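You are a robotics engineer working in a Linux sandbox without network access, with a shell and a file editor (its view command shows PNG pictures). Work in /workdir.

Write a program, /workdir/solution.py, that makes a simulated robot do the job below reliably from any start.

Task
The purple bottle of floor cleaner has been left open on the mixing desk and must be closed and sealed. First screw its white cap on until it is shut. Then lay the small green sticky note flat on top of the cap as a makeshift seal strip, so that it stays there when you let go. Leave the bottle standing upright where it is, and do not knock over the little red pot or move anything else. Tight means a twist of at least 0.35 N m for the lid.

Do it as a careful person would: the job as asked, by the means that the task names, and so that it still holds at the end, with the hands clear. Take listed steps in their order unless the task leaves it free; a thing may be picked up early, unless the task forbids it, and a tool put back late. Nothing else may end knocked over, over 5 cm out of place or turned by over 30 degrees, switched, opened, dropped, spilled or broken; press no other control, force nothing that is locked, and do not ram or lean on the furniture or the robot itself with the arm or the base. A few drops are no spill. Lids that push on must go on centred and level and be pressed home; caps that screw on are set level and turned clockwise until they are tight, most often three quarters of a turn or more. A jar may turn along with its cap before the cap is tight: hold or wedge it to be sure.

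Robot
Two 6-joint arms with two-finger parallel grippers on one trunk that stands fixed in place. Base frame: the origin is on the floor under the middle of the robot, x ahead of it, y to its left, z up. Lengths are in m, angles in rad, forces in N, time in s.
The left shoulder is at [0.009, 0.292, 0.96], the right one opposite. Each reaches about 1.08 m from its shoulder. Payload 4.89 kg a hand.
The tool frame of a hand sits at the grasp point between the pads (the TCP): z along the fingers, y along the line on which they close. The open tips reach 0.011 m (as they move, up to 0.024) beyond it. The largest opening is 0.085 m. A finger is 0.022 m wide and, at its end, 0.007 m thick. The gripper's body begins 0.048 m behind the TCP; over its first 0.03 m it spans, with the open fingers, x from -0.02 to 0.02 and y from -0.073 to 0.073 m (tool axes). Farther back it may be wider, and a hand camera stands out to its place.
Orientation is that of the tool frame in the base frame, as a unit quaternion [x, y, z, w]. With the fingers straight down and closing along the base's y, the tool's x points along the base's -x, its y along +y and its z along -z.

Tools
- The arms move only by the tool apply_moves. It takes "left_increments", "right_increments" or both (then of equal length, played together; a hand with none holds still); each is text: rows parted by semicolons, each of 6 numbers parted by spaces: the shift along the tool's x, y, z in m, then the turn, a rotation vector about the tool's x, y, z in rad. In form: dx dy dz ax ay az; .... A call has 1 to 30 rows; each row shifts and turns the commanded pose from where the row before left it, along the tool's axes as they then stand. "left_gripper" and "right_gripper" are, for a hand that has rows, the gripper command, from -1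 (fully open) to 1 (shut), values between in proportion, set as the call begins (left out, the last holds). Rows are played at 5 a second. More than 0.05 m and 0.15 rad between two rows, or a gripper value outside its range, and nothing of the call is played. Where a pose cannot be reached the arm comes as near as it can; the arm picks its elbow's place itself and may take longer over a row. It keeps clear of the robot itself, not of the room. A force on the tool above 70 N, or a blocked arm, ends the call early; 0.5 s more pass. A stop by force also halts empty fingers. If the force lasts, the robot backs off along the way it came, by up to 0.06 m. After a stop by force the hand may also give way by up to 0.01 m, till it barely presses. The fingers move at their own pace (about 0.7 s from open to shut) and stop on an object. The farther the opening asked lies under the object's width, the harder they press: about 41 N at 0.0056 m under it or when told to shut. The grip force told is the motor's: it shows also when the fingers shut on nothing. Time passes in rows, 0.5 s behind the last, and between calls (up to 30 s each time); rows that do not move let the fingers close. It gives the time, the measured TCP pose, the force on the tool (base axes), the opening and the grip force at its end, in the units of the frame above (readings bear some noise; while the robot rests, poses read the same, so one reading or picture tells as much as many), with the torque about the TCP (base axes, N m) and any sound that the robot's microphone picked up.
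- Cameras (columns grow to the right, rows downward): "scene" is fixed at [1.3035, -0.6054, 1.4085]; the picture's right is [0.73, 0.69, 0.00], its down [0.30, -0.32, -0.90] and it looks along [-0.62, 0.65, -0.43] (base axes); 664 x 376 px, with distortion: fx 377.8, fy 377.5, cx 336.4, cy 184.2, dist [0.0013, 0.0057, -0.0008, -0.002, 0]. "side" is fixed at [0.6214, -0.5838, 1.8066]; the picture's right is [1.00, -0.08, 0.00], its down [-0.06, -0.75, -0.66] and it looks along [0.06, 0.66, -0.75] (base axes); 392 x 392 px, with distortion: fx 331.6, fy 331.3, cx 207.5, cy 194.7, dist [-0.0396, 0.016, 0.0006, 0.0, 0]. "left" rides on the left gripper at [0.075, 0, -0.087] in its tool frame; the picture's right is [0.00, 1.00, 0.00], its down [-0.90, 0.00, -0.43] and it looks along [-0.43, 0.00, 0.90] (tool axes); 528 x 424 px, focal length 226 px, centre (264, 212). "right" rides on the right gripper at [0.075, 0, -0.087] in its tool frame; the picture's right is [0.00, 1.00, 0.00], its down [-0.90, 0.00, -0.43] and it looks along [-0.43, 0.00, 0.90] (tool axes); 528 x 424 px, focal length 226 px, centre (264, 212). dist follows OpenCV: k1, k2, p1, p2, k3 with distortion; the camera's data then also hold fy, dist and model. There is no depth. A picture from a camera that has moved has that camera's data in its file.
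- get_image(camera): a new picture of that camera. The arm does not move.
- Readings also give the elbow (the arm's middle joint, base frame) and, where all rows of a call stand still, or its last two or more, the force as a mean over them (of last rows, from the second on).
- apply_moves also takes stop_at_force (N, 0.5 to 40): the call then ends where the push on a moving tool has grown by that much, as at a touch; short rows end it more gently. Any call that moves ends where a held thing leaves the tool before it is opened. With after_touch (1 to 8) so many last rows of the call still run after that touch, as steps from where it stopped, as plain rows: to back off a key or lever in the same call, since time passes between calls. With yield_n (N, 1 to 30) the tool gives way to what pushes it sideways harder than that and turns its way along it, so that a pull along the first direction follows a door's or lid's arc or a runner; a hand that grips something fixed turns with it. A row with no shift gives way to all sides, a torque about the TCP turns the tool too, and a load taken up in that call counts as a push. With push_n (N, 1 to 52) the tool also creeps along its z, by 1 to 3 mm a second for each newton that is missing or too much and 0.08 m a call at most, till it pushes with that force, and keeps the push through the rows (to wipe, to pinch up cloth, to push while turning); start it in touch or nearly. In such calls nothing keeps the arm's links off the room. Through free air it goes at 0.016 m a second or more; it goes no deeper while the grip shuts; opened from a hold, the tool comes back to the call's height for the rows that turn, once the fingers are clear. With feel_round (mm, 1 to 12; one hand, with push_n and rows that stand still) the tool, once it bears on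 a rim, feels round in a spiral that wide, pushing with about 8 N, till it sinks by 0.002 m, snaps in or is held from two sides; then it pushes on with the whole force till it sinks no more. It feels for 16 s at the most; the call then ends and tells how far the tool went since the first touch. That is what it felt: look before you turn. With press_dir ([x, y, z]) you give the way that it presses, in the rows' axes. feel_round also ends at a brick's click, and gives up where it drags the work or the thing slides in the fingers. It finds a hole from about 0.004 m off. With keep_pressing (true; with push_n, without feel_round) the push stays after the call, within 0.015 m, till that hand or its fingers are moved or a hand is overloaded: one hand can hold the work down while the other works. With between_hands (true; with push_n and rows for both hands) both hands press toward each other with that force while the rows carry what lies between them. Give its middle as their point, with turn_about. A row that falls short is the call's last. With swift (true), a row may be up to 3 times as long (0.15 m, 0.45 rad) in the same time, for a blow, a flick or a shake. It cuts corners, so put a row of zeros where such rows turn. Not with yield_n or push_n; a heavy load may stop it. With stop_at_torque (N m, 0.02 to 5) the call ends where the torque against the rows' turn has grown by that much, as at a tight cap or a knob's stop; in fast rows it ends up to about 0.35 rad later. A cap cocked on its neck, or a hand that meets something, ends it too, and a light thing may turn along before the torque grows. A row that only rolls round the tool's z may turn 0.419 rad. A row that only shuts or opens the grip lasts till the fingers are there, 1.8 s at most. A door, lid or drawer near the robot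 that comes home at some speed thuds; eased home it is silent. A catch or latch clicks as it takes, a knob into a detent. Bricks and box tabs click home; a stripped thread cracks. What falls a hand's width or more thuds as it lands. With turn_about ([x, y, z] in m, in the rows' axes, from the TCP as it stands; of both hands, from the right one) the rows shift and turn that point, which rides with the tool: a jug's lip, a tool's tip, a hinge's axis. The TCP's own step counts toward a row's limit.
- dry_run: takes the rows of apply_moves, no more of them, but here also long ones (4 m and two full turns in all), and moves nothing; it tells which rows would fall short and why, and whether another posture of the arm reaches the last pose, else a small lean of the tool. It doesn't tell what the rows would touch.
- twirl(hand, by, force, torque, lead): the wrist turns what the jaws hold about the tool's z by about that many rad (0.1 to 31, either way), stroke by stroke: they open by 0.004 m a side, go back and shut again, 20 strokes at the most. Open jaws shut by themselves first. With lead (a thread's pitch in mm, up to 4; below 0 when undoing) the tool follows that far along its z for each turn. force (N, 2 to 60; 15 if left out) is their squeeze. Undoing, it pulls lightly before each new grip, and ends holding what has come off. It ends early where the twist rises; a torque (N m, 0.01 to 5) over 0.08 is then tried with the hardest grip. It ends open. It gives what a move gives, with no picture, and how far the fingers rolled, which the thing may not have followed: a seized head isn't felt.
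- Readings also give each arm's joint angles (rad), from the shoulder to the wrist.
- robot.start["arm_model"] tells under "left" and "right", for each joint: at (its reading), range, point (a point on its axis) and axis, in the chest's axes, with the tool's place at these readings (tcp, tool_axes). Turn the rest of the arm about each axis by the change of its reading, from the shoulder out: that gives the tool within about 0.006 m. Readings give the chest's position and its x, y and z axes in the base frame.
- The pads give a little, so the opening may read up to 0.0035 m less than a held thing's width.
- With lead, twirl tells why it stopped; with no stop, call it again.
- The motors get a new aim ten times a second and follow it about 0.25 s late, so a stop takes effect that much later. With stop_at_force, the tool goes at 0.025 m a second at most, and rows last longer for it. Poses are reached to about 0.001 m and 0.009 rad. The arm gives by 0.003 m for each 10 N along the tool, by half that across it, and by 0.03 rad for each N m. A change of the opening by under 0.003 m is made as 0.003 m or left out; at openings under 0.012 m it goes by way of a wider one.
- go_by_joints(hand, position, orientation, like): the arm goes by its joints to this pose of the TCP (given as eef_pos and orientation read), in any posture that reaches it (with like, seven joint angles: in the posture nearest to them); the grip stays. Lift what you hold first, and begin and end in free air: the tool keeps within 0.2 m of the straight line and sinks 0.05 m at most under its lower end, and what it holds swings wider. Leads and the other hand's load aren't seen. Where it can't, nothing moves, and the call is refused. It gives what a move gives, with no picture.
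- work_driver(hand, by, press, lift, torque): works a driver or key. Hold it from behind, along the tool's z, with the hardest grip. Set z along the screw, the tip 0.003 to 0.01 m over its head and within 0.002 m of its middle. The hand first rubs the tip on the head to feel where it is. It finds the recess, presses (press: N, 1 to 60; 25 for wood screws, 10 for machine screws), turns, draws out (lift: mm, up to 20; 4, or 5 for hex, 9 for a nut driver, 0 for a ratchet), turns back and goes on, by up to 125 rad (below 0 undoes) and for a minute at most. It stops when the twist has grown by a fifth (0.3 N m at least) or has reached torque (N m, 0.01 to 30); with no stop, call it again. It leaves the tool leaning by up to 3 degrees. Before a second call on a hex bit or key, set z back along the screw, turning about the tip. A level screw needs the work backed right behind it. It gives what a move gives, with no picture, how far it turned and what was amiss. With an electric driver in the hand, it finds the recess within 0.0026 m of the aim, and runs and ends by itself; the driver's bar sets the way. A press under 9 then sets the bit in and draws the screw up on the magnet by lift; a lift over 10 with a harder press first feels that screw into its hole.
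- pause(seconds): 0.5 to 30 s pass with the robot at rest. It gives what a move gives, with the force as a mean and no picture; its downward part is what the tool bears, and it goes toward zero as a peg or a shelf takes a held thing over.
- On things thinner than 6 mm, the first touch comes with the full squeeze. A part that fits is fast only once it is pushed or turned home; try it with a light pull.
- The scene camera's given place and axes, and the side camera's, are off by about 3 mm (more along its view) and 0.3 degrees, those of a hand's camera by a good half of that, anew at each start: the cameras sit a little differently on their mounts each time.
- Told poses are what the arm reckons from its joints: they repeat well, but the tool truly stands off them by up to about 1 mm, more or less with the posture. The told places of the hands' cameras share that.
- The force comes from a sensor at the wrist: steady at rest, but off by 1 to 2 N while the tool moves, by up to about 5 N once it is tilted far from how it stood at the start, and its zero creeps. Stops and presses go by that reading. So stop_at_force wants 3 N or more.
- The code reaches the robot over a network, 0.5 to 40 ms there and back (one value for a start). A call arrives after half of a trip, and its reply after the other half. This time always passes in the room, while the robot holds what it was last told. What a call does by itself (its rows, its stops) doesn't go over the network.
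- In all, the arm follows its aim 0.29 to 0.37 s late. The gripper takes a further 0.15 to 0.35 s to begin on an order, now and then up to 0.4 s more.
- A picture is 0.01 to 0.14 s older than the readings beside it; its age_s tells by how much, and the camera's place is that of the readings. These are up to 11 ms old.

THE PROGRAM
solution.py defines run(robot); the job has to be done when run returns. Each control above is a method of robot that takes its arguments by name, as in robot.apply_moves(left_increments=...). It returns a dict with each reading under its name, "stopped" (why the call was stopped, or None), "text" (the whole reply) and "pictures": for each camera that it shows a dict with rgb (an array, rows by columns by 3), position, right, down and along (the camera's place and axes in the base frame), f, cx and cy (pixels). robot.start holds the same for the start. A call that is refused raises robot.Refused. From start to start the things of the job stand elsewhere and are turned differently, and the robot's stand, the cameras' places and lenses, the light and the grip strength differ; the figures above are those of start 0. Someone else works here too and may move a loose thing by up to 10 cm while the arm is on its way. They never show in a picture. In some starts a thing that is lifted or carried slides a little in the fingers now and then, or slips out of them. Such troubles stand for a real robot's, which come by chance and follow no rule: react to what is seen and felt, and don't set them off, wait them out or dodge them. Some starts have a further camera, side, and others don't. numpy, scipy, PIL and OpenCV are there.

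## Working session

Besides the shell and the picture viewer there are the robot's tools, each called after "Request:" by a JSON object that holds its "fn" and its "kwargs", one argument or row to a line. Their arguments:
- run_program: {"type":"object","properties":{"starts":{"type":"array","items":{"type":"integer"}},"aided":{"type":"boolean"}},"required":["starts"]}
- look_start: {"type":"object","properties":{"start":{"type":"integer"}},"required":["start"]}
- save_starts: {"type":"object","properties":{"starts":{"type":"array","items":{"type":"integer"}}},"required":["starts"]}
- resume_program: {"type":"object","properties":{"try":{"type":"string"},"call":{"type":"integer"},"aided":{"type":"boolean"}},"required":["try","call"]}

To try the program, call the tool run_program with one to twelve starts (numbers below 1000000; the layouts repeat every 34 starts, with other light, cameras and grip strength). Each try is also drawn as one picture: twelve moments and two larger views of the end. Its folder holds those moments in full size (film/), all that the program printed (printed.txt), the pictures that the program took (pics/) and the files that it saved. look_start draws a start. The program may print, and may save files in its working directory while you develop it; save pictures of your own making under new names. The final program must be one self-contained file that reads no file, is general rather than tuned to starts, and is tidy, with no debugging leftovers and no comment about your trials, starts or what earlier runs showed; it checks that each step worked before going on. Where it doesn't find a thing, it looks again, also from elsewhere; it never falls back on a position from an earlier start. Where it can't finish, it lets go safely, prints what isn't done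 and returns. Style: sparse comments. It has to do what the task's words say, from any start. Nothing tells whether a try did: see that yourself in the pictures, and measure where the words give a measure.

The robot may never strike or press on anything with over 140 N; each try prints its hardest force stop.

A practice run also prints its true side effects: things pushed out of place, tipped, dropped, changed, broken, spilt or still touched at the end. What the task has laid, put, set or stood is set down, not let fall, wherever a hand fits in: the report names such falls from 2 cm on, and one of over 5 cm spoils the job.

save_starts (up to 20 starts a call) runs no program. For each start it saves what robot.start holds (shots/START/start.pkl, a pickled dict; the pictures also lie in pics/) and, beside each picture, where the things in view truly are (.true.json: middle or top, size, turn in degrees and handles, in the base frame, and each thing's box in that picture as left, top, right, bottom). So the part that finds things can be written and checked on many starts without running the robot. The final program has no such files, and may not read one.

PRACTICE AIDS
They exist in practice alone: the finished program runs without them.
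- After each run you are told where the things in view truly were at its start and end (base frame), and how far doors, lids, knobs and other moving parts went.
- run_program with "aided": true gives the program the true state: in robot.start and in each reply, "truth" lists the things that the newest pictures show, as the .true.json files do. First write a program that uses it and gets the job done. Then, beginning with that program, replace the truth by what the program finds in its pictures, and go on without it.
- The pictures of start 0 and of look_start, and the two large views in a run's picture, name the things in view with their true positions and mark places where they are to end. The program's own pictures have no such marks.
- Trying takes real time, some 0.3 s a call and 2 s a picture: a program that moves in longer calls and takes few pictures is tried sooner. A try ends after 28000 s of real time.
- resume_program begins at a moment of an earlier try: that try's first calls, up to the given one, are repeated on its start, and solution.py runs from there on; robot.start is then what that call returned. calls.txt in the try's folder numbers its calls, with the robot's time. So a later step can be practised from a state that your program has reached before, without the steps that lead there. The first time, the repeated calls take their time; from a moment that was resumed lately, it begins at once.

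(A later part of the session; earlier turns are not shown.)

```bash
cd /workdir; ls runs/058_start265 runs/058_start265/film runs/058_start265/pics | head -120; cat runs/058_start265/printed.txt; cat src/4_job.py
```

```text
runs/058_start265:
calls.txt
film
film.png
pics
printed.txt
solution.py

runs/058_start265/film:
00_0s.png
01_20s.png
02_43s.png
03_61s.png
04_80s.png
05_96s.png
06_117s.png
07_140s.png
08_166s.png
09_197s.png
10_233s.png
11_270s.png

runs/058_start265/pics:
000_left.json
000_left.png
000_right.json
000_right.png
000_scene.json
000_scene.png
000_side.json
000_side.png
003_left.json
003_left.png
008_left.json
008_left.png
010_left.json
010_left.png
023_right.json
023_right.png
025_right.json
025_right.png
034_right.json
034_right.png
037_right.json
037_right.png
046_right.json
046_right.png
051_right.json
051_right.png
057_right.json
057_right.png
071_right.json
071_right.png
085_right.json
085_right.png
098_right.json
098_right.png
110_right.json
110_right.png
123_right.json
123_right.png
135_right.json
135_right.png
147_right.json
147_right.png
161_right.json
161_right.png
172_right.json
172_right.png
184_right.json
184_right.png
197_right.json
197_right.png
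Setback: the cap is not seen on the neck
Setback: the cap is not seen on the neck
Not done: the cap is not tight; the note is not on the cap (the cap is not seen on the neck).
# The job

Sighting = namedtuple('Sighting', 'shape pose grasp view')


class Job:
    def __init__(self, robot):
        self.robot = robot
        self.left, self.right = Arm(robot, 'left'), Arm(robot, 'right')
        self.left.other, self.right.other = self.right, self.left
        self.fixed_cameras = [name for name in robot.start['pictures'] if name not in ('left', 'right')]
        self.rim = self.cap = self.note = None
        self.hold = self.cap_rest = self.pinch = None
        self.share_work(self.left)
        self.turned, self.misses = 0.0, 0
        self.undone = ['the cap is not on the bottle', 'the cap is not tight', 'the note is not on the cap']

    @property
    def ceiling(self):
        return self.rim[2] + CEILING

    def run(self):
        self.survey()
        self.retry(self.hold_bottle, self.release_bottle)
        self.retry(self.put_cap_on, self.set_cap_aside, tries=15)
        self.undone.pop(0)
        self.retry(self.screw_cap, self.leave_cap, tries=2)
        self.undone.pop(0)
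        self.leave_cap()
        self.release_bottle()
        self.retry(self.move_note, self.leave_note)

    def retry(self, step, back_out, tries=4):
        for left in reversed(range(tries)):
            try:
                return step()
            except (Setback, self.robot.Refused) as trouble:
                print(f'Setback: {trouble}')
                self.attempt(back_out)
                if not left:
                    raise

    def attempt(self, step, *args):
        with suppress(Setback, self.robot.Refused):
            step(*args)

    def give_up(self):
        if self.hold:
            for step in (self.put_note_back, self.leave_cap, self.release_bottle):
                self.attempt(step)

    # Finding things

    def survey(self):
        views = [View(picture) for picture in self.robot.start['pictures'].values()]
        room = grid((0.75, 0, 1.05), (0.5, 0.9, 0.25), 0.01)
        hint = search(views, NECK, room, 2)[0]
        for swing, dip in ((0, 55), (-35, 50), (35, 50), (0, 80)):
            for arm in (self.left, self.right):
                base = arm.chain.base
                heading = rad(swing) + bearing((arm.home[0] if hint is None else hint) - base)
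                if arm.chain.solve(arm.home[0], aim(heading, rad(dip), np.pi), False) is not None:
                    arm.travel(arm.home[0], aim(heading, rad(dip), np.pi), rest=2)
                    views.append(arm.look())
            self.rim = spot(views, [NECK], room)
            if self.rim is not None:
                self.note = spot(views, [NOTE], layer(self.rim[2] - BOTTLE_HEIGHT + POT_HEIGHT + 0.015, 0.036))
            if self.rim is not None and self.note is not None:
                desk = self.note[2] - POT_HEIGHT
                self.rim[2] = desk + BOTTLE_HEIGHT
                self.cap = spot(views, [CAP, LYING_CAP], layer(desk + CAP_HEIGHT / 2, 0.006))
                if self.cap is not None:
                    return
        missing = [t.name for t, at in ((NECK, self.rim), (CAP, self.cap), (NOTE, self.note)) if at is None]
        raise Setback(f'cannot find the {" or the ".join(missing)}')

    def find_again(self, arm, shapes, last):
        """Searches the whole desk, with the fixed cameras and from several places above it."""
        views = [View(self.robot.get_image(camera=name)['pictures'][name]) for name in self.fixed_cameras]
        self.rise(arm)
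        p, R = arm.goal
        aside = cross(UP, level(bearing(R[:, 2])))
        for offset in (0, -0.1, 0.1):
            place = p + offset * aside + UP * abs(offset) / 2
            if arm.chain.solve(place, R, arm.flipped) is not None:
                arm.travel(place, R, arm.flipped, rest=2)
                views.append(arm.look())
                found = spot(views, shapes, layer(last[2], 0.024 if shapes[0] is NECK else 0.006))
                if found is not None:
                    return np.r_[found[:2], last[2:]]
        raise Setback(f'cannot find the {shapes[0].name}')

    def close_in(self, arm, shapes, pose, plan, far, near, gap, height_sd):
        """Brings a hand to a standoff from a thing, measuring it from two places on the way."""
        above, turns = True, 0
        for _ in range(6):
            grasp = plan(pose)
            if above:
                self.rise(arm)
                arm.travel(*grasp.pose(far[0], self.ceiling - grasp.point[2]), grasp.flipped, gap=gap)
            views = [arm.look_from(*grasp.pose(*far))]
            _, seen, share = recognise(views, shapes, pose, 0.05, height_sd)
            if share < 0.55:
                pose, above = self.find_again(arm, shapes, pose), True
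                continue
            better = plan(seen)
            veers = turns < 2 and abs(wrap(better.heading - grasp.heading)) > 0.12
            above, turns = veers or np.linalg.norm(seen[:3] - pose[:3]) > 0.03, turns + veers
            grasp, pose = grasp._replace(point=better.point), seen
            if above:
                continue
            views.append(arm.look_from(*grasp.pose(*near)))
            shape, seen, share = recognise(views, shapes, pose, 0.025, height_sd)
            if share > 0.5:
                return Sighting(shape, seen, grasp._replace(point=plan(seen).point), views[-1])
        raise Setback(f'cannot get a clear look at the {shapes[0].name}')

    def rise(self, arm, back=0.0, over=CEILING):
        """Draws the hand back and takes it up above the bottle, flattening it if it is steep."""
        if arm.p[2] > self.rim[2] + over - 0.03:
            return
        away, inward = -level(bearing(arm.R[:, 2])), level(bearing(arm.chain.base - arm.p))
        if back:
            poses = [(arm.p + d * (away + UP / 5), arm.R) for d in (back, back / 2, 0)]
            arm.line(*arm.first_reached(poses), step=0.025, may_stop=True)
        R = turn(cross(UP, away), max(np.arcsin(-arm.R[2, 2]) - rad(30), 0)) @ arm.R
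        above = np.r_[arm.p[:2], self.rim[2] + over] + 0.03 * away
        arm.line(*arm.first_reached([(above + d * inward, turn(UP, share * angle_about(UP, away, inward)) @ R)
                                     for share in (0, 0.4) for d in (0, 0.03, -0.03, 0.06, -0.06, 0.1)]))

    def choose(self, arm, grasps, merit, *standoffs):
        for grasp in sorted(grasps, key=merit, reverse=True):
            if arm.reaches(grasp, *standoffs):
                return grasp
        raise Setback(f'the {arm.side} hand cannot reach its place')

    # The bottle

    def hold_bottle(self):
        left = self.left

        def plan(pose):
            self.rim = pose[:3]
            return Grasp(self.rim - UP * 0.036, 0.004, bearing(self.rim - left.chain.base) - rad(8), rad(17), np.pi)

        self.hold = self.close_in(left, [NECK], self.rim, plan, (0.145, 0.17), (0.075, 0.04), 0.085, 0.005).grasp
        left.line(*self.hold.pose(0.048, 0.015))
        left.line(*self.hold.pose(), step=0.01, stop_at_force=5)
        for gap in np.arange(0.073, 0.04, -0.0031):
            left.jaws(gap)
            if left.grip > 8:
                left.jaws(left.gap)
                return left.press(7, 8, keep_pressing=True)
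        raise Setback('the left hand missed the bottle')

    def clamp_bottle(self):
        """A hard grip slowly turns the oval bottle, so it is kept for the last stroke."""
        self.left.jaws(0)
        self.left.press(20, 8, keep_pressing=True)

    def release_bottle(self):
        left = self.left
        if left.p[2] < self.rim[2]:
            left.shift(UP * 0.008, gap=0.085, may_stop=True)
            left.jaws(0.085)
            self.rise(left, 0.09)

    # The cap

    def cap_grasp(self, centre, heading):
        return Grasp(centre + UP * 0.0075, 0.008, heading, rad(28))

    def turning_range(self, centre, *standoffs):
        """The right hand's headings at the start and the end of a clockwise stroke that spares the left hand."""
        def reached(degrees):
            return self.right.reaches(self.cap_grasp(centre, self.hold.heading + rad(degrees)), *standoffs)

        apart = max((list(span) for ok, span in groupby(range(55, 118), reached) if ok), key=len, default=None)
        if not apart:
            raise Setback('the right hand cannot reach the neck')
        end = max(apart[0], apart[-1] - 44, min(65, apart[-1] - 9))
        return self.hold.heading + rad([apart[-1], end])

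    def seat_heading(self):
        return self.turning_range(self.rim, (0, 0.026), (0.035, 0.04), (0.11, 0.005), (0.11, CEILING))[0]

    def sight_neck(self):
        right, start = self.right, self.seat_heading()

        def plan(pose):
            return self.cap_grasp(pose[:3], start)

        self.rim = self.close_in(right, [NECK], self.rim, plan, (0.11, 0.005), (0.045, 0.03), 0.065, 0.004).pose[:3]
        self.rise(right, 0.03)

    def put_cap_on(self):
        right = self.right
        self.sight_neck()
        held_at, start = self.left.p, self.seat_heading()
        grasp = self.find_cap(start)
        in_hand = self.pick_cap(grasp)
        self.rise(right, over=0.06)
        rim = self.rim + (self.left.p - held_at) * [1, 1, 0]
        right.travel(*self.cap_grasp(rim, start).pose(0.035, 0.04), rest=2)
        seen, share = measure([right.look()], CAP, right.p + right.R @ in_hand, 0.012, 0.002)
        if share < 0.35 or not self.holds_cap():
            raise Setback('the cap is not properly in the hand')
        self.seat_cap(rim, seen[:3] - right.p)

    def room_for(self, grasp):
        return min(grasp.clearance(self.rim, BOTTLE_RADIUS), 0.05) + min(grasp.clearance(self.note, NOTE_LENGTH / 2), 0.02)

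    def find_cap(self, heading):
        """A grasp on the cap, which is first stood the right way up if it has tumbled."""
        def plan(pose):
            self.cap = pose[:3]
            grasps = [self.cap_grasp(self.cap, h) for h in heading + rad(np.arange(-120, 90, 3))]
            return self.choose(self.right, grasps, lambda g: self.room_for(g) - 0.01 * abs(g.heading - heading),
                               (-0.005, 0), (0.12, 0.08), (0.12, 0.36), (0.03, 0.27))

        end_on = False
        for _ in range(8):
            seen = self.close_in(self.right, [CAP, LYING_CAP], self.cap, plan, (0.115, 0.08), (0.045, 0.024), 0.065, 0.005)
            if seen.shape is CAP:
                if not seen.view.hollow(self.cap + UP * CAP_HEIGHT / 2, UP):
                    return seen.grasp
                heading, end_on = self.lay_cap_over(seen.grasp), True
            elif end_on or abs(np.cos(seen.pose[3] - seen.grasp.heading)) > 0.6:
                self.tip_cap(seen)
            else:
                heading, end_on = nearest_way(seen.pose[3], bearing(self.cap - self.right.chain.base)), True
        raise Setback('the cap does not stand the right way up')

    def pick_cap(self, grasp):
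        """Lifts the cap and tells where its middle is in the tool frame."""
        right = self.right
        right.line(*grasp.pose(), step=0.01, stop_at_force=6)
        right.jaws(0)
        self.cap_rest = grasp
        if not self.holds_cap():
            raise Setback('the right hand missed the cap')
        in_hand = right.R.T @ (self.cap - right.p)
        right.shift(UP * 0.04, step=0.02)
        return in_hand

    def lay_cap_over(self, grasp):
        """Half a roll of the dipped hand takes an upturned cap onto its side. Tells the heading of its axis."""
        def merit(g):
            too_far = max(np.linalg.norm((g.point - right.chain.base)[:2]) - 0.93, 0)
            detour = 0.01 * abs(g.heading - grasp.heading) + 0.05 * np.linalg.norm(g.point - self.cap)
            return self.room_for(g) - 0.3 * too_far - detour

        right, inward = self.right, level(bearing(self.note[:3] - self.cap))
        grasps = [Grasp(self.cap + UP * 0.01 + shift * inward, 0.008, h, rad(52), np.pi)
                  for h in grasp.heading + rad(np.arange(-50, 51, 10)) for shift in (0, 0.04, 0.08, 0.12)]
        down = self.choose(right, grasps, merit, (0, -0.008), (0, 0.08))
        self.pick_cap(grasp)
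        right.line(*grasp.pose(0, 0.08))
        right.travel(*down.pose(0, 0.08))
        self.cap_rest = down
        right.line(*down.pose(0, 0.012), step=0.02)
        right.line(*down.pose(0, -0.008), step=0.003, stop_at_force=4, may_stop=True)
        right.jaws(0.055)
        self.cap = np.r_[down.point[:2], self.cap[2]]
        right.line(*down.pose(0.04, 0.06), step=0.02)
        return down.heading

    def tip_cap(self, seen):
        """Sweeps a fingertip up the closed end of a lying cap, so that it tips onto its open end."""
        def at(heading, dip, along):
            return Grasp(middle + along * stroke + UP * 0.012 * np.cos(dip), FINGERTIP, heading, dip)

        def merit(g):
            overhang = np.cos(g.dip) * abs(level(g.heading) @ axis)
            return min(self.room_for(g), self.room_for(at(g.heading, g.dip, 0.018)), 0.05) - 0.06 * overhang

        right, axis = self.right, level(seen.pose[3])
        middle = self.cap + UP * (CAP_RADIUS - CAP_HEIGHT / 2)
        facing = axis * np.sign(axis @ (seen.view.at - middle))
        stroke = facing if seen.view.hollow(middle + facing * CAP_HEIGHT / 2, facing) else -facing
        grasps = [at(h, dip, -0.04) for h in seen.grasp.heading + rad(np.arange(-60, 61, 10))
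                  for dip in rad([35, 45, 55, 65, 75]) if right.reaches(at(h, dip, 0.018), (0, 0.05))]
        finger = self.choose(right, grasps, merit, (0, 0.06))
        p, R = finger.pose()
        right.shift(UP * 0.04, gap=0)
        right.travel(p + UP * 0.06, R)
        right.line(p, step=0.008, stop_at_force=5)
        right.shift(-UP * 0.03, step=0.003, stop_at_force=4, may_stop=True)
        on_desk = right.p - UP * 0.011 * (np.cos(finger.dip) + R[:, 2] @ stroke)
        for along, up in ((0.01, 0.02), (0.025, 0.035), (0.04, 0.038), (0.065, 0.04)):
            right.line(on_desk + along * stroke + up * UP, step=0.003, stop_at_force=8)
        self.cap = self.cap + 0.03 * stroke
        right.shift(UP * 0.03)

    def holds_cap(self):
        return abs(self.right.gap - 2 * CAP_RADIUS) < 0.006

    def seat_cap(self, rim, offset):
        right = self.right
        for spiral in (5, 9):
            right.line(rim + UP * 0.026 - offset, step=0.015, rest=2)
            right.shift(-UP * 0.023, step=0.003, stop_at_force=5, may_stop=True)
            if (right.p + offset - rim)[2] > 0.013:
                right.press(10, 3, feel_round=spiral)
            if (right.p + offset - rim)[2] < 0.016 and self.holds_cap():
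                right.jaws(0.055)
                self.cap, self.turned = right.p + offset, 0.0
                return self.sight_cap(rim + UP * 0.009)
            right.shift(UP * 0.012, step=0.01)
        raise Setback('the cap does not go onto the neck')

    def sight_cap(self, guess):
        seen, share = measure([self.right.look()], CAP, guess, 0.012, 0.0015)
        if share < 0.45 or abs(seen[2] - guess[2]) > 0.006:
            raise Setback('the cap is not seen on the neck')
        self.cap = seen[:3]

    def set_cap_aside(self):
        right = self.right
        if self.holds_cap():
            right.shift(UP * 0.03)
            if right.p[2] > self.rim[2]:
                right.travel(*self.cap_rest.pose(0.03, right.p[2] - self.cap_rest.point[2]))
            right.line(*self.cap_rest.pose(0, 0.02))
            right.line(*self.cap_rest.pose(0, -0.005), step=0.005, stop_at_force=4, may_stop=True)
        self.leave_cap()

    def leave_cap(self):
        self.right.jaws(0.06)
        self.rise(self.right, 0.08)

    def sweep(self, start, end, sink=0.0, rows=3):
        poses = [self.cap_grasp(self.cap, h).pose(0, -sink) for h in np.linspace(start, end, rows + 1)[1:]]
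        self.right.play(poses + poses[-1:] * 2, may_stop=True)

    def try_stroke(self):
        """Swings the open hand round the cap and tells the headings between which it moves freely."""
        right, (start, end) = self.right, self.turning_range(self.cap, (0.08, 0.05))
        if right.p[2] > self.cap[2] + 0.05:
            right.travel(*self.cap_grasp(self.cap, start).pose(0.08, 0.05))
            right.line(*self.cap_grasp(self.cap, start).pose(0.06, 0.015))
        right.line(*self.cap_grasp(self.cap, start).pose(), step=0.02, rest=2)
        free = right.force
        self.sweep(start, end, rows=8)
        while np.linalg.norm(right.force - free) > 3.5 and start - end > rad(9):
            end += rad(3)
            right.line(*self.cap_grasp(self.cap, end).pose(), rest=2)
        return start, end

    def screw_cap(self):
        """Turns until the cap is found tight in two grips, since a jolt of the bottle can feign it once."""
        right, (start, end) = self.right, self.try_stroke()
        twist, firm, found_tight, clamped = 0.0, 0, 0, False
        while self.turned < rad(560):
            idle_end = right.load
            right.line(*self.cap_grasp(self.cap, end).pose())
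            self.sweep(end, start, rows=int((start - end) / 0.11) + 1)
            self.sight_cap(np.r_[self.cap[:2], self.rim[2] + 0.009 - 0.0007 * self.turned])
            right.line(*self.cap_grasp(self.cap, start).pose(), rest=2)
            idle_start, heading = right.load, start
            right.jaws(0)
            if not self.holds_cap():
                raise Setback('the right hand missed the cap')
            while heading > end + 1e-3:
                if not clamped and (twist > 0.2 or self.turned > rad(215)):
                    self.clamp_bottle()
                    clamped = True
                step = min(heading - end, rad(10 if twist < 0.13 else 4))
                self.sweep(heading, heading - step, 0.002)
                heading, self.turned = heading - step, self.turned + step
                felt = right.load - idle_start - (idle_end - idle_start) * (start - heading) / (start - end)
                twist = max((felt[3:] + cross(right.p - self.cap, felt[:3]))[2], twist - 0.05)
                firm = firm + 1 if twist > TIGHT_ENOUGH else 0
                if twist > TIGHT or firm == 3:
                    twist, firm, found_tight = 0.25, 0, found_tight + 1
                    break
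            if found_tight == 2:
                if self.turned < rad(150):
                    raise Setback('the cap jams before it is down')
                return
            right.jaws(0.055)
            self.sweep(heading, end, rows=int((heading - end) / 0.11) + 1)
        raise Setback('the cap does not get tight')

    # The note

    def share_work(self, carrier):
        """One hand carries the note, the other helps."""
        self.carrier, self.helper, self.steady = carrier, carrier.other, None
        self.sense = 1 if carrier is self.left else -1

    def carrying(self, middle, heading, dip):
        return Grasp(middle - OVERHANG * level(heading), FINGERTIP, heading, dip, -np.pi / 2, self.sense > 0)

    def helping(self, point, ahead, heading, dip):
        return Grasp(point + 0.0055 * level(heading), ahead, heading, dip)

    def lengthwise(self, pose):
        return nearest_way(pose[3], bearing(pose[:3] - self.left.chain.base) - rad(20))

    def plan_pinch(self, pose):
        self.note, heading = pose, self.lengthwise(pose)
        if self.steady:
            heading = self.steady.heading - self.sense * max(self.sense * (self.steady.heading - heading), rad(70))
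        grasps = [self.carrying(pose[:3] + UP * 0.0015, h, rad(21)) for h in heading + rad(np.arange(-30, 31, 3))]
        standoffs = [(0.06, 0.11)] if self.steady else [(0.06, 0.11), (0.11, 0.33)]
        return self.choose(self.carrier, grasps, lambda g: -abs(g.heading - heading), *standoffs)

    def plan_steady(self, pose):
        askew, dip = rad([90, 24] if self.helper is self.right else [-18, 27])
        self.note, heading = pose, self.lengthwise(pose) + askew
        foot = pose[:3] - UP * (POT_HEIGHT - 0.012)
        grasps = [self.helping(foot, FINGERTIP, h, dip) for h in heading + rad(np.arange(-30, 33, 3))]
        return self.choose(self.helper, grasps, lambda g: min(g.clearance(self.rim, BOTTLE_RADIUS), 0.015)
                           - 0.005 * abs(g.heading - heading), (0.1, 0.09), (0.1, 0.36))

    def plan_pin(self, pose):
        def merit(g):
            # With its wrist close to the shoulder, an elbow swings into the other arm's way.
            wrist = g.pose(chain.tool * np.cos(g.dip))[0]
            cramped = max(0.29 - np.linalg.norm((wrist - chain.base)[:2]), 0)
            return -abs(g.heading - heading) - max(rad(30) - g.dip, (g.dip - rad(30)) / 2) - 10 * cramped

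        self.cap, chain = pose[:3], self.helper.chain
        heading = self.hold.heading + rad(85) * (self.helper is self.right)
        grasps = [self.helping(self.cap + UP * (CAP_HEIGHT / 2 + 0.01), FINGERTIP, h, rad(dip))
                  for h in heading + rad(np.arange(-40, 41, 2)) for dip in (20, 25, 30, 45, 55)]
        return self.choose(self.helper, grasps, merit, (-0.005, 0.025), (0.09, 0.03), (0.09, 0.12))

    def plan_lay(self, pin):
        heading = pin.heading - self.sense * rad(84)
        grasps = [self.carrying(self.cap + UP * (CAP_HEIGHT / 2 + 0.009), h, rad(dip))
                  for h in heading + rad(np.arange(-14, 15, 2)) for dip in (0, 4, 8, 12)]
        return self.choose(self.carrier, grasps, lambda g: g.dip - 0.2 * abs(g.heading - heading), (-0.006, 0.02), (0.08, 0.04))

    def move_note(self):
        if not self.pinch:
            self.find_note()
            self.steady_pot()
            self.pinch_note()
            self.peel_note()
        self.lay_note()

    def find_note(self):
        """Measures the note, and gives it to the right hand if the bottle bars that one from the pot."""
        left = self.left
        self.share_work(left)
        for arm in (self.right, left):
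            self.rise(arm, 0.07)
            if not arm.flipped:
                arm.travel(*arm.home)
        if len(self.note) < 4:
            self.note = np.r_[self.note, bearing(self.note - left.chain.base) - rad(20)]
        self.close_in(left, [NOTE], self.note, self.plan_pinch, (0.11, 0.13), (0.05, 0.07), 0.019, 0.004)
        left.shift(UP * 0.05 - 0.05 * level(bearing(left.R[:, 2])))
        for carrier in (left, self.right):
            self.share_work(carrier)
            with suppress(Setback):
                self.steady = self.plan_steady(self.note)
                apart = abs(self.steady.heading - self.plan_pinch(self.note).heading)
                if self.steady.clearance(self.rim, BOTTLE_RADIUS) > 0 and apart > rad(58):
                    return
        raise Setback('there is no room for both hands at the pot')

    def steady_pot(self):
        """The note sticks to the light pot, so the helper holds the pot down."""
        helper = self.helper
        self.steady = self.close_in(helper, [NOTE], self.note, self.plan_steady, (0.1, 0.09), (0.05, 0.01), 0.045, 0.004).grasp
        helper.line(*self.steady.pose(), step=0.01, stop_at_force=6)
        helper.jaws(2 * POT_RADIUS - 0.004)
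        if abs(helper.gap - 2 * POT_RADIUS) > 0.003:
            raise Setback(f'the {helper.side} hand missed the pot')

    def pinch_note(self):
        carrier, helper, pinch = self.carrier, self.helper, self.plan_pinch(self.note)
        if carrier.p[2] > self.rim[2]:
            carrier.travel(*pinch.pose(0.06, self.ceiling - pinch.point[2]), pinch.flipped, gap=0.019)
        views = [carrier.look_from(*pinch.pose(*standoff)) for standoff in ((0.06, 0.11), (0.035, 0.04))]
        seen, share = measure(views, NOTE, self.note, 0.012, 0.003)
        if share < 0.5:
            raise Setback('cannot get a clear look at the note')
        # The helper's fingers centre the pot, which tells the note's distance better than the camera can.
        ray, across = unit(seen[:3] - views[-1].at), helper.R[:, 1]
        seen[:3] += ray * (np.clip((helper.p - seen[:3]) @ across / (ray @ across), -0.007, 0.007) + 0.002 * self.misses)
        pinch = self.plan_pinch(seen)
        aside = 0.012 * np.cos(self.steady.heading - pinch.heading) * level(self.steady.heading)
        pinch = pinch._replace(point=pinch.point + aside)
        # The narrower opening passes over a finger of the helper that bars the wider one.
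        for gap, up in ((0.019, 0), (0.013, 0.002)):
            carrier.line(*pinch.pose(0.02, up), gap=gap)
            carrier.line(*pinch.pose(), step=0.005, rest=1, stop_at_force=5, may_stop=True)
            if np.linalg.norm(carrier.p - pinch.pose()[0]) < 0.008:
                carrier.jaws(0)
                self.pinch = pinch
                return
        raise Setback(f'the {carrier.side} hand does not get to the note')

    def peel_note(self):
        self.carrier.shift(UP * 0.02, step=0.004)
        self.carrier.shift(UP * 0.02 - 0.02 * level(self.pinch.heading), step=0.02)
        self.helper.jaws(0.045)
        self.rise(self.helper, 0.08)

    def lay_note(self):
        carrier, helper = self.carrier, self.helper
        self.cap = np.r_[self.cap[:2], self.rim[2] + 0.006]
        if carrier is self.right:
            # It lies below the left hand's way to the cap, so it goes first.
            self.rise(carrier, over=0.08)
            carrier.travel(*self.plan_lay(self.plan_pin(self.cap)).pose(0.08, 0.04))
        pin = self.close_in(helper, [CAP], self.cap, self.plan_pin, (0.09, 0.02), (0.045, 0.045), 0.06, 0.003).grasp
        lay, top = self.plan_lay(pin), self.cap + UP * CAP_HEIGHT / 2
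        self.rise(carrier, over=0.08)
        carrier.travel(*lay.pose(0.03, 0.035), lay.flipped)
        carrier.line(*lay.pose(0, 0.012), rest=2)
        held = NOTE._replace(hull=NOTE.hull @ turn((0, 1, 0), -lay.dip), cut=(-0.008, -1, -1),
                             yaws=lay.heading + rad(np.arange(-60, 61, 10)))
        seen, share = measure([helper.look()], held, top + UP * (0.021 - OVERHANG * np.tan(lay.dip)), 0.02, 0.002)
        if share < 0.5 and carrier.gap < 0.0002:
            self.pinch, self.misses = None, self.misses + 1
            raise Setback('the note is not in the hand')
        off_centre = np.clip((top - seen[:3]) * [1, 1, 0], -0.01, 0.01) * (share >= 0.5) + 0.002 * level(lay.heading)
        carrier.line(*lay._replace(point=lay.point + off_centre).pose(), step=0.004, stop_at_force=4, may_stop=True)
        self.pin_note(pin._replace(point=pin.point + 0.003 * level(lay.heading)))
        view = helper.look_from(*pin.pose(0.04, 0.04), gap=0.06)
        seen, share = measure([view], NOTE, top, 0.03, 0.002)
        if share < 0.4 or np.linalg.norm((seen[:3] - top)[:2]) > 0.015:
            raise Setback('the note is not seen on the cap')
        self.attempt(helper.line, *pin.pose(0.09, 0.12))

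    def pin_note(self, pin):
        """The glue clings to the lower finger, so the helper's fingertip keeps the note down as the carrier leaves."""
        carrier, helper = self.carrier, self.helper
        helper.line(*pin.pose(0, 0.02), gap=0, rest=3)
        helper.shift(-UP * 0.03, step=0.003, stop_at_force=4, may_stop=True)
        helper.press(7, 4, keep_pressing=True)
        carrier.shift(UP * 0.005, gap=0.012, step=0.002, rest=2)
        carrier.shift(-0.03 * level(bearing(carrier.R[:, 2])), step=0.006)
        self.rise(carrier, 0.06)
        helper.shift(UP * 0.02, step=0.007)

    def leave_note(self):
        self.carrier.jaws(0 if self.pinch else 0.015)
        self.helper.jaws(max(self.helper.gap, 0.045))
        for arm in (self.carrier, self.helper):
            self.attempt(self.rise, arm, 0.07)

    def put_note_back(self):
        carrier = self.carrier
        if self.pinch:
            carrier.travel(*self.pinch.pose(0.03, self.ceiling - self.pinch.point[2]), self.pinch.flipped)
            carrier.line(*self.pinch.pose(0, 0.02))
            carrier.line(*self.pinch.pose(), step=0.004, stop_at_force=4, may_stop=True)
            carrier.jaws(0.015)
            self.rise(carrier, 0.05)


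def run(robot):
    job = Job(robot)
    try:
        job.run()
    except (Setback, robot.Refused) as trouble:
        job.give_up()
        print(f'Not done: {"; ".join(job.undone)} ({trouble}).')
    else:
        print('The cap is tight and the note lies on it.')
```

```bash
cd /workdir; cut -c1-200 runs/058_start265/calls.txt | sed -n 1,200p
```

```text
1 3.6 s apply_moves
2 4.8 s apply_moves
3 4.8 s get_image
4 9.2 s apply_moves
5 10.1 s apply_moves
6 11.4 s apply_moves
7 11.4 s get_image
8 13.4 s apply_moves
9 13.4 s get_image
10 14.6 s apply_moves
11 17.3 s apply_moves
12 19.2 s apply_moves
13 20.4 s apply_moves
14 22.9 s apply_moves
15 25.1 s apply_moves
16 30.7 s apply_moves
17 32.1 s apply_moves
18 34.0 s apply_moves
19 34.0 s get_image
20 35.6 s apply_moves
21 35.6 s get_image
22 37.7 s apply_moves
23 39.2 s apply_moves
24 40.4 s apply_moves
25 42.8 s apply_moves
26 43.6 s apply_moves
27 46.0 s apply_moves
28 46.1 s get_image
29 50.1 s apply_moves
30 50.1 s get_image
31 54.0 s apply_moves
32 56.1 s apply_moves
33 57.4 s apply_moves
34 59.2 s apply_moves
35 61.5 s apply_moves
36 62.7 s apply_moves
37 62.8 s get_image
38 65.1 s apply_moves
39 67.3 s apply_moves
40 68.5 s apply_moves
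41 68.5 s get_image
42 69.8 s apply_moves
43 72.5 s apply_moves
44 73.4 s apply_moves
45 75.4 s apply_moves
46 75.4 s get_image
47 77.4 s apply_moves
48 79.5 s apply_moves
49 81.8 s apply_moves
50 83.5 s apply_moves
51 86.2 s apply_moves
52 87.5 s apply_moves
53 89.1 s apply_moves
54 90.4 s apply_moves
55 91.2 s apply_moves
56 93.3 s apply_moves
57 93.3 s get_image
58 94.6 s apply_moves
59 96.5 s apply_moves
60 98.2 s apply_moves
61 100.4 s apply_moves
62 103.1 s apply_moves
63 104.3 s apply_moves
64 106.0 s apply_moves
65 107.3 s apply_moves
66 108.1 s apply_moves
67 110.2 s apply_moves
68 110.2 s get_image
69 111.5 s apply_moves
70 113.4 s apply_moves
71 115.7 s apply_moves
72 117.3 s apply_moves
73 119.6 s apply_moves
74 122.2 s apply_moves
75 123.1 s apply_moves
76 124.3 s apply_moves
77 125.2 s apply_moves
78 127.2 s apply_moves
79 127.3 s get_image
80 128.5 s apply_moves
81 130.8 s apply_moves
82 132.5 s apply_moves
83 134.1 s apply_moves
84 135.8 s apply_moves
85 137.9 s apply_moves
86 139.1 s apply_moves
87 140.0 s apply_moves
88 142.7 s apply_moves
89 142.7 s get_image
90 144.0 s apply_moves
91 146.1 s apply_moves
92 148.3 s apply_moves
93 151.8 s apply_moves
94 153.0 s apply_moves
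95 154.7 s apply_moves
96 156.3 s apply_moves
97 157.6 s apply_moves
98 158.4 s apply_moves
99 160.5 s apply_moves
100 160.5 s get_image
101 161.8 s apply_moves
102 163.9 s apply_moves
103 165.5 s apply_moves
104 167.8 s apply_moves
105 169.5 s apply_moves
106 171.8 s apply_moves
107 173.0 s apply_moves
108 173.9 s apply_moves
109 175.9 s apply_moves
110 175.9 s get_image
111 177.2 s apply_moves
112 179.3 s apply_moves
113 182.3 s apply_moves
114 183.6 s apply_moves
115 185.8 s apply_moves
116 187.5 s apply_moves
117 189.6 s apply_moves
118 190.8 s apply_moves
119 191.7 s apply_moves
120 193.7 s apply_moves
121 193.8 s get_image
122 195.0 s apply_moves
123 197.1 s apply_moves
124 198.8 s apply_moves
125 201.2 s apply_moves
126 202.2 s apply_moves
127 204.5 s apply_moves
128 206.2 s apply_moves
129 207.8 s apply_moves
130 209.1 s apply_moves
131 209.9 s apply_moves
132 212.0 s apply_moves
133 212.0 s get_image
134 213.3 s apply_moves
135 215.4 s apply_moves
136 217.0 s apply_moves
137 218.7 s apply_moves
138 220.4 s apply_moves
139 222.4 s apply_moves
140 223.7 s apply_moves
141 224.6 s apply_moves
142 226.6 s apply_moves
143 226.6 s get_image
144 228.9 s apply_moves
145 231.0 s apply_moves
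146 232.7 s apply_moves
147 234.3 s apply_moves
148 235.8 s apply_moves
149 237.3 s apply_moves
150 239.8 s apply_moves
151 241.6 s apply_moves
152 242.5 s apply_moves
153 244.6 s apply_moves
154 244.6 s get_image
155 247.1 s apply_moves
156 248.5 s apply_moves
157 249.8 s apply_moves
158 250.9 s apply_moves
159 251.7 s apply_moves
160 252.8 s apply_moves
161 254.6 s apply_moves
162 257.3 s apply_moves
163 258.1 s apply_moves
164 260.2 s apply_moves
165 260.2 s get_image
166 261.1 s apply_moves
167 262.5 s apply_moves
168 263.8 s apply_moves
169 264.6 s apply_moves
170 266.1 s apply_moves
171 267.0 s apply_moves
172 268.4 s apply_moves
173 270.1 s apply_moves
```

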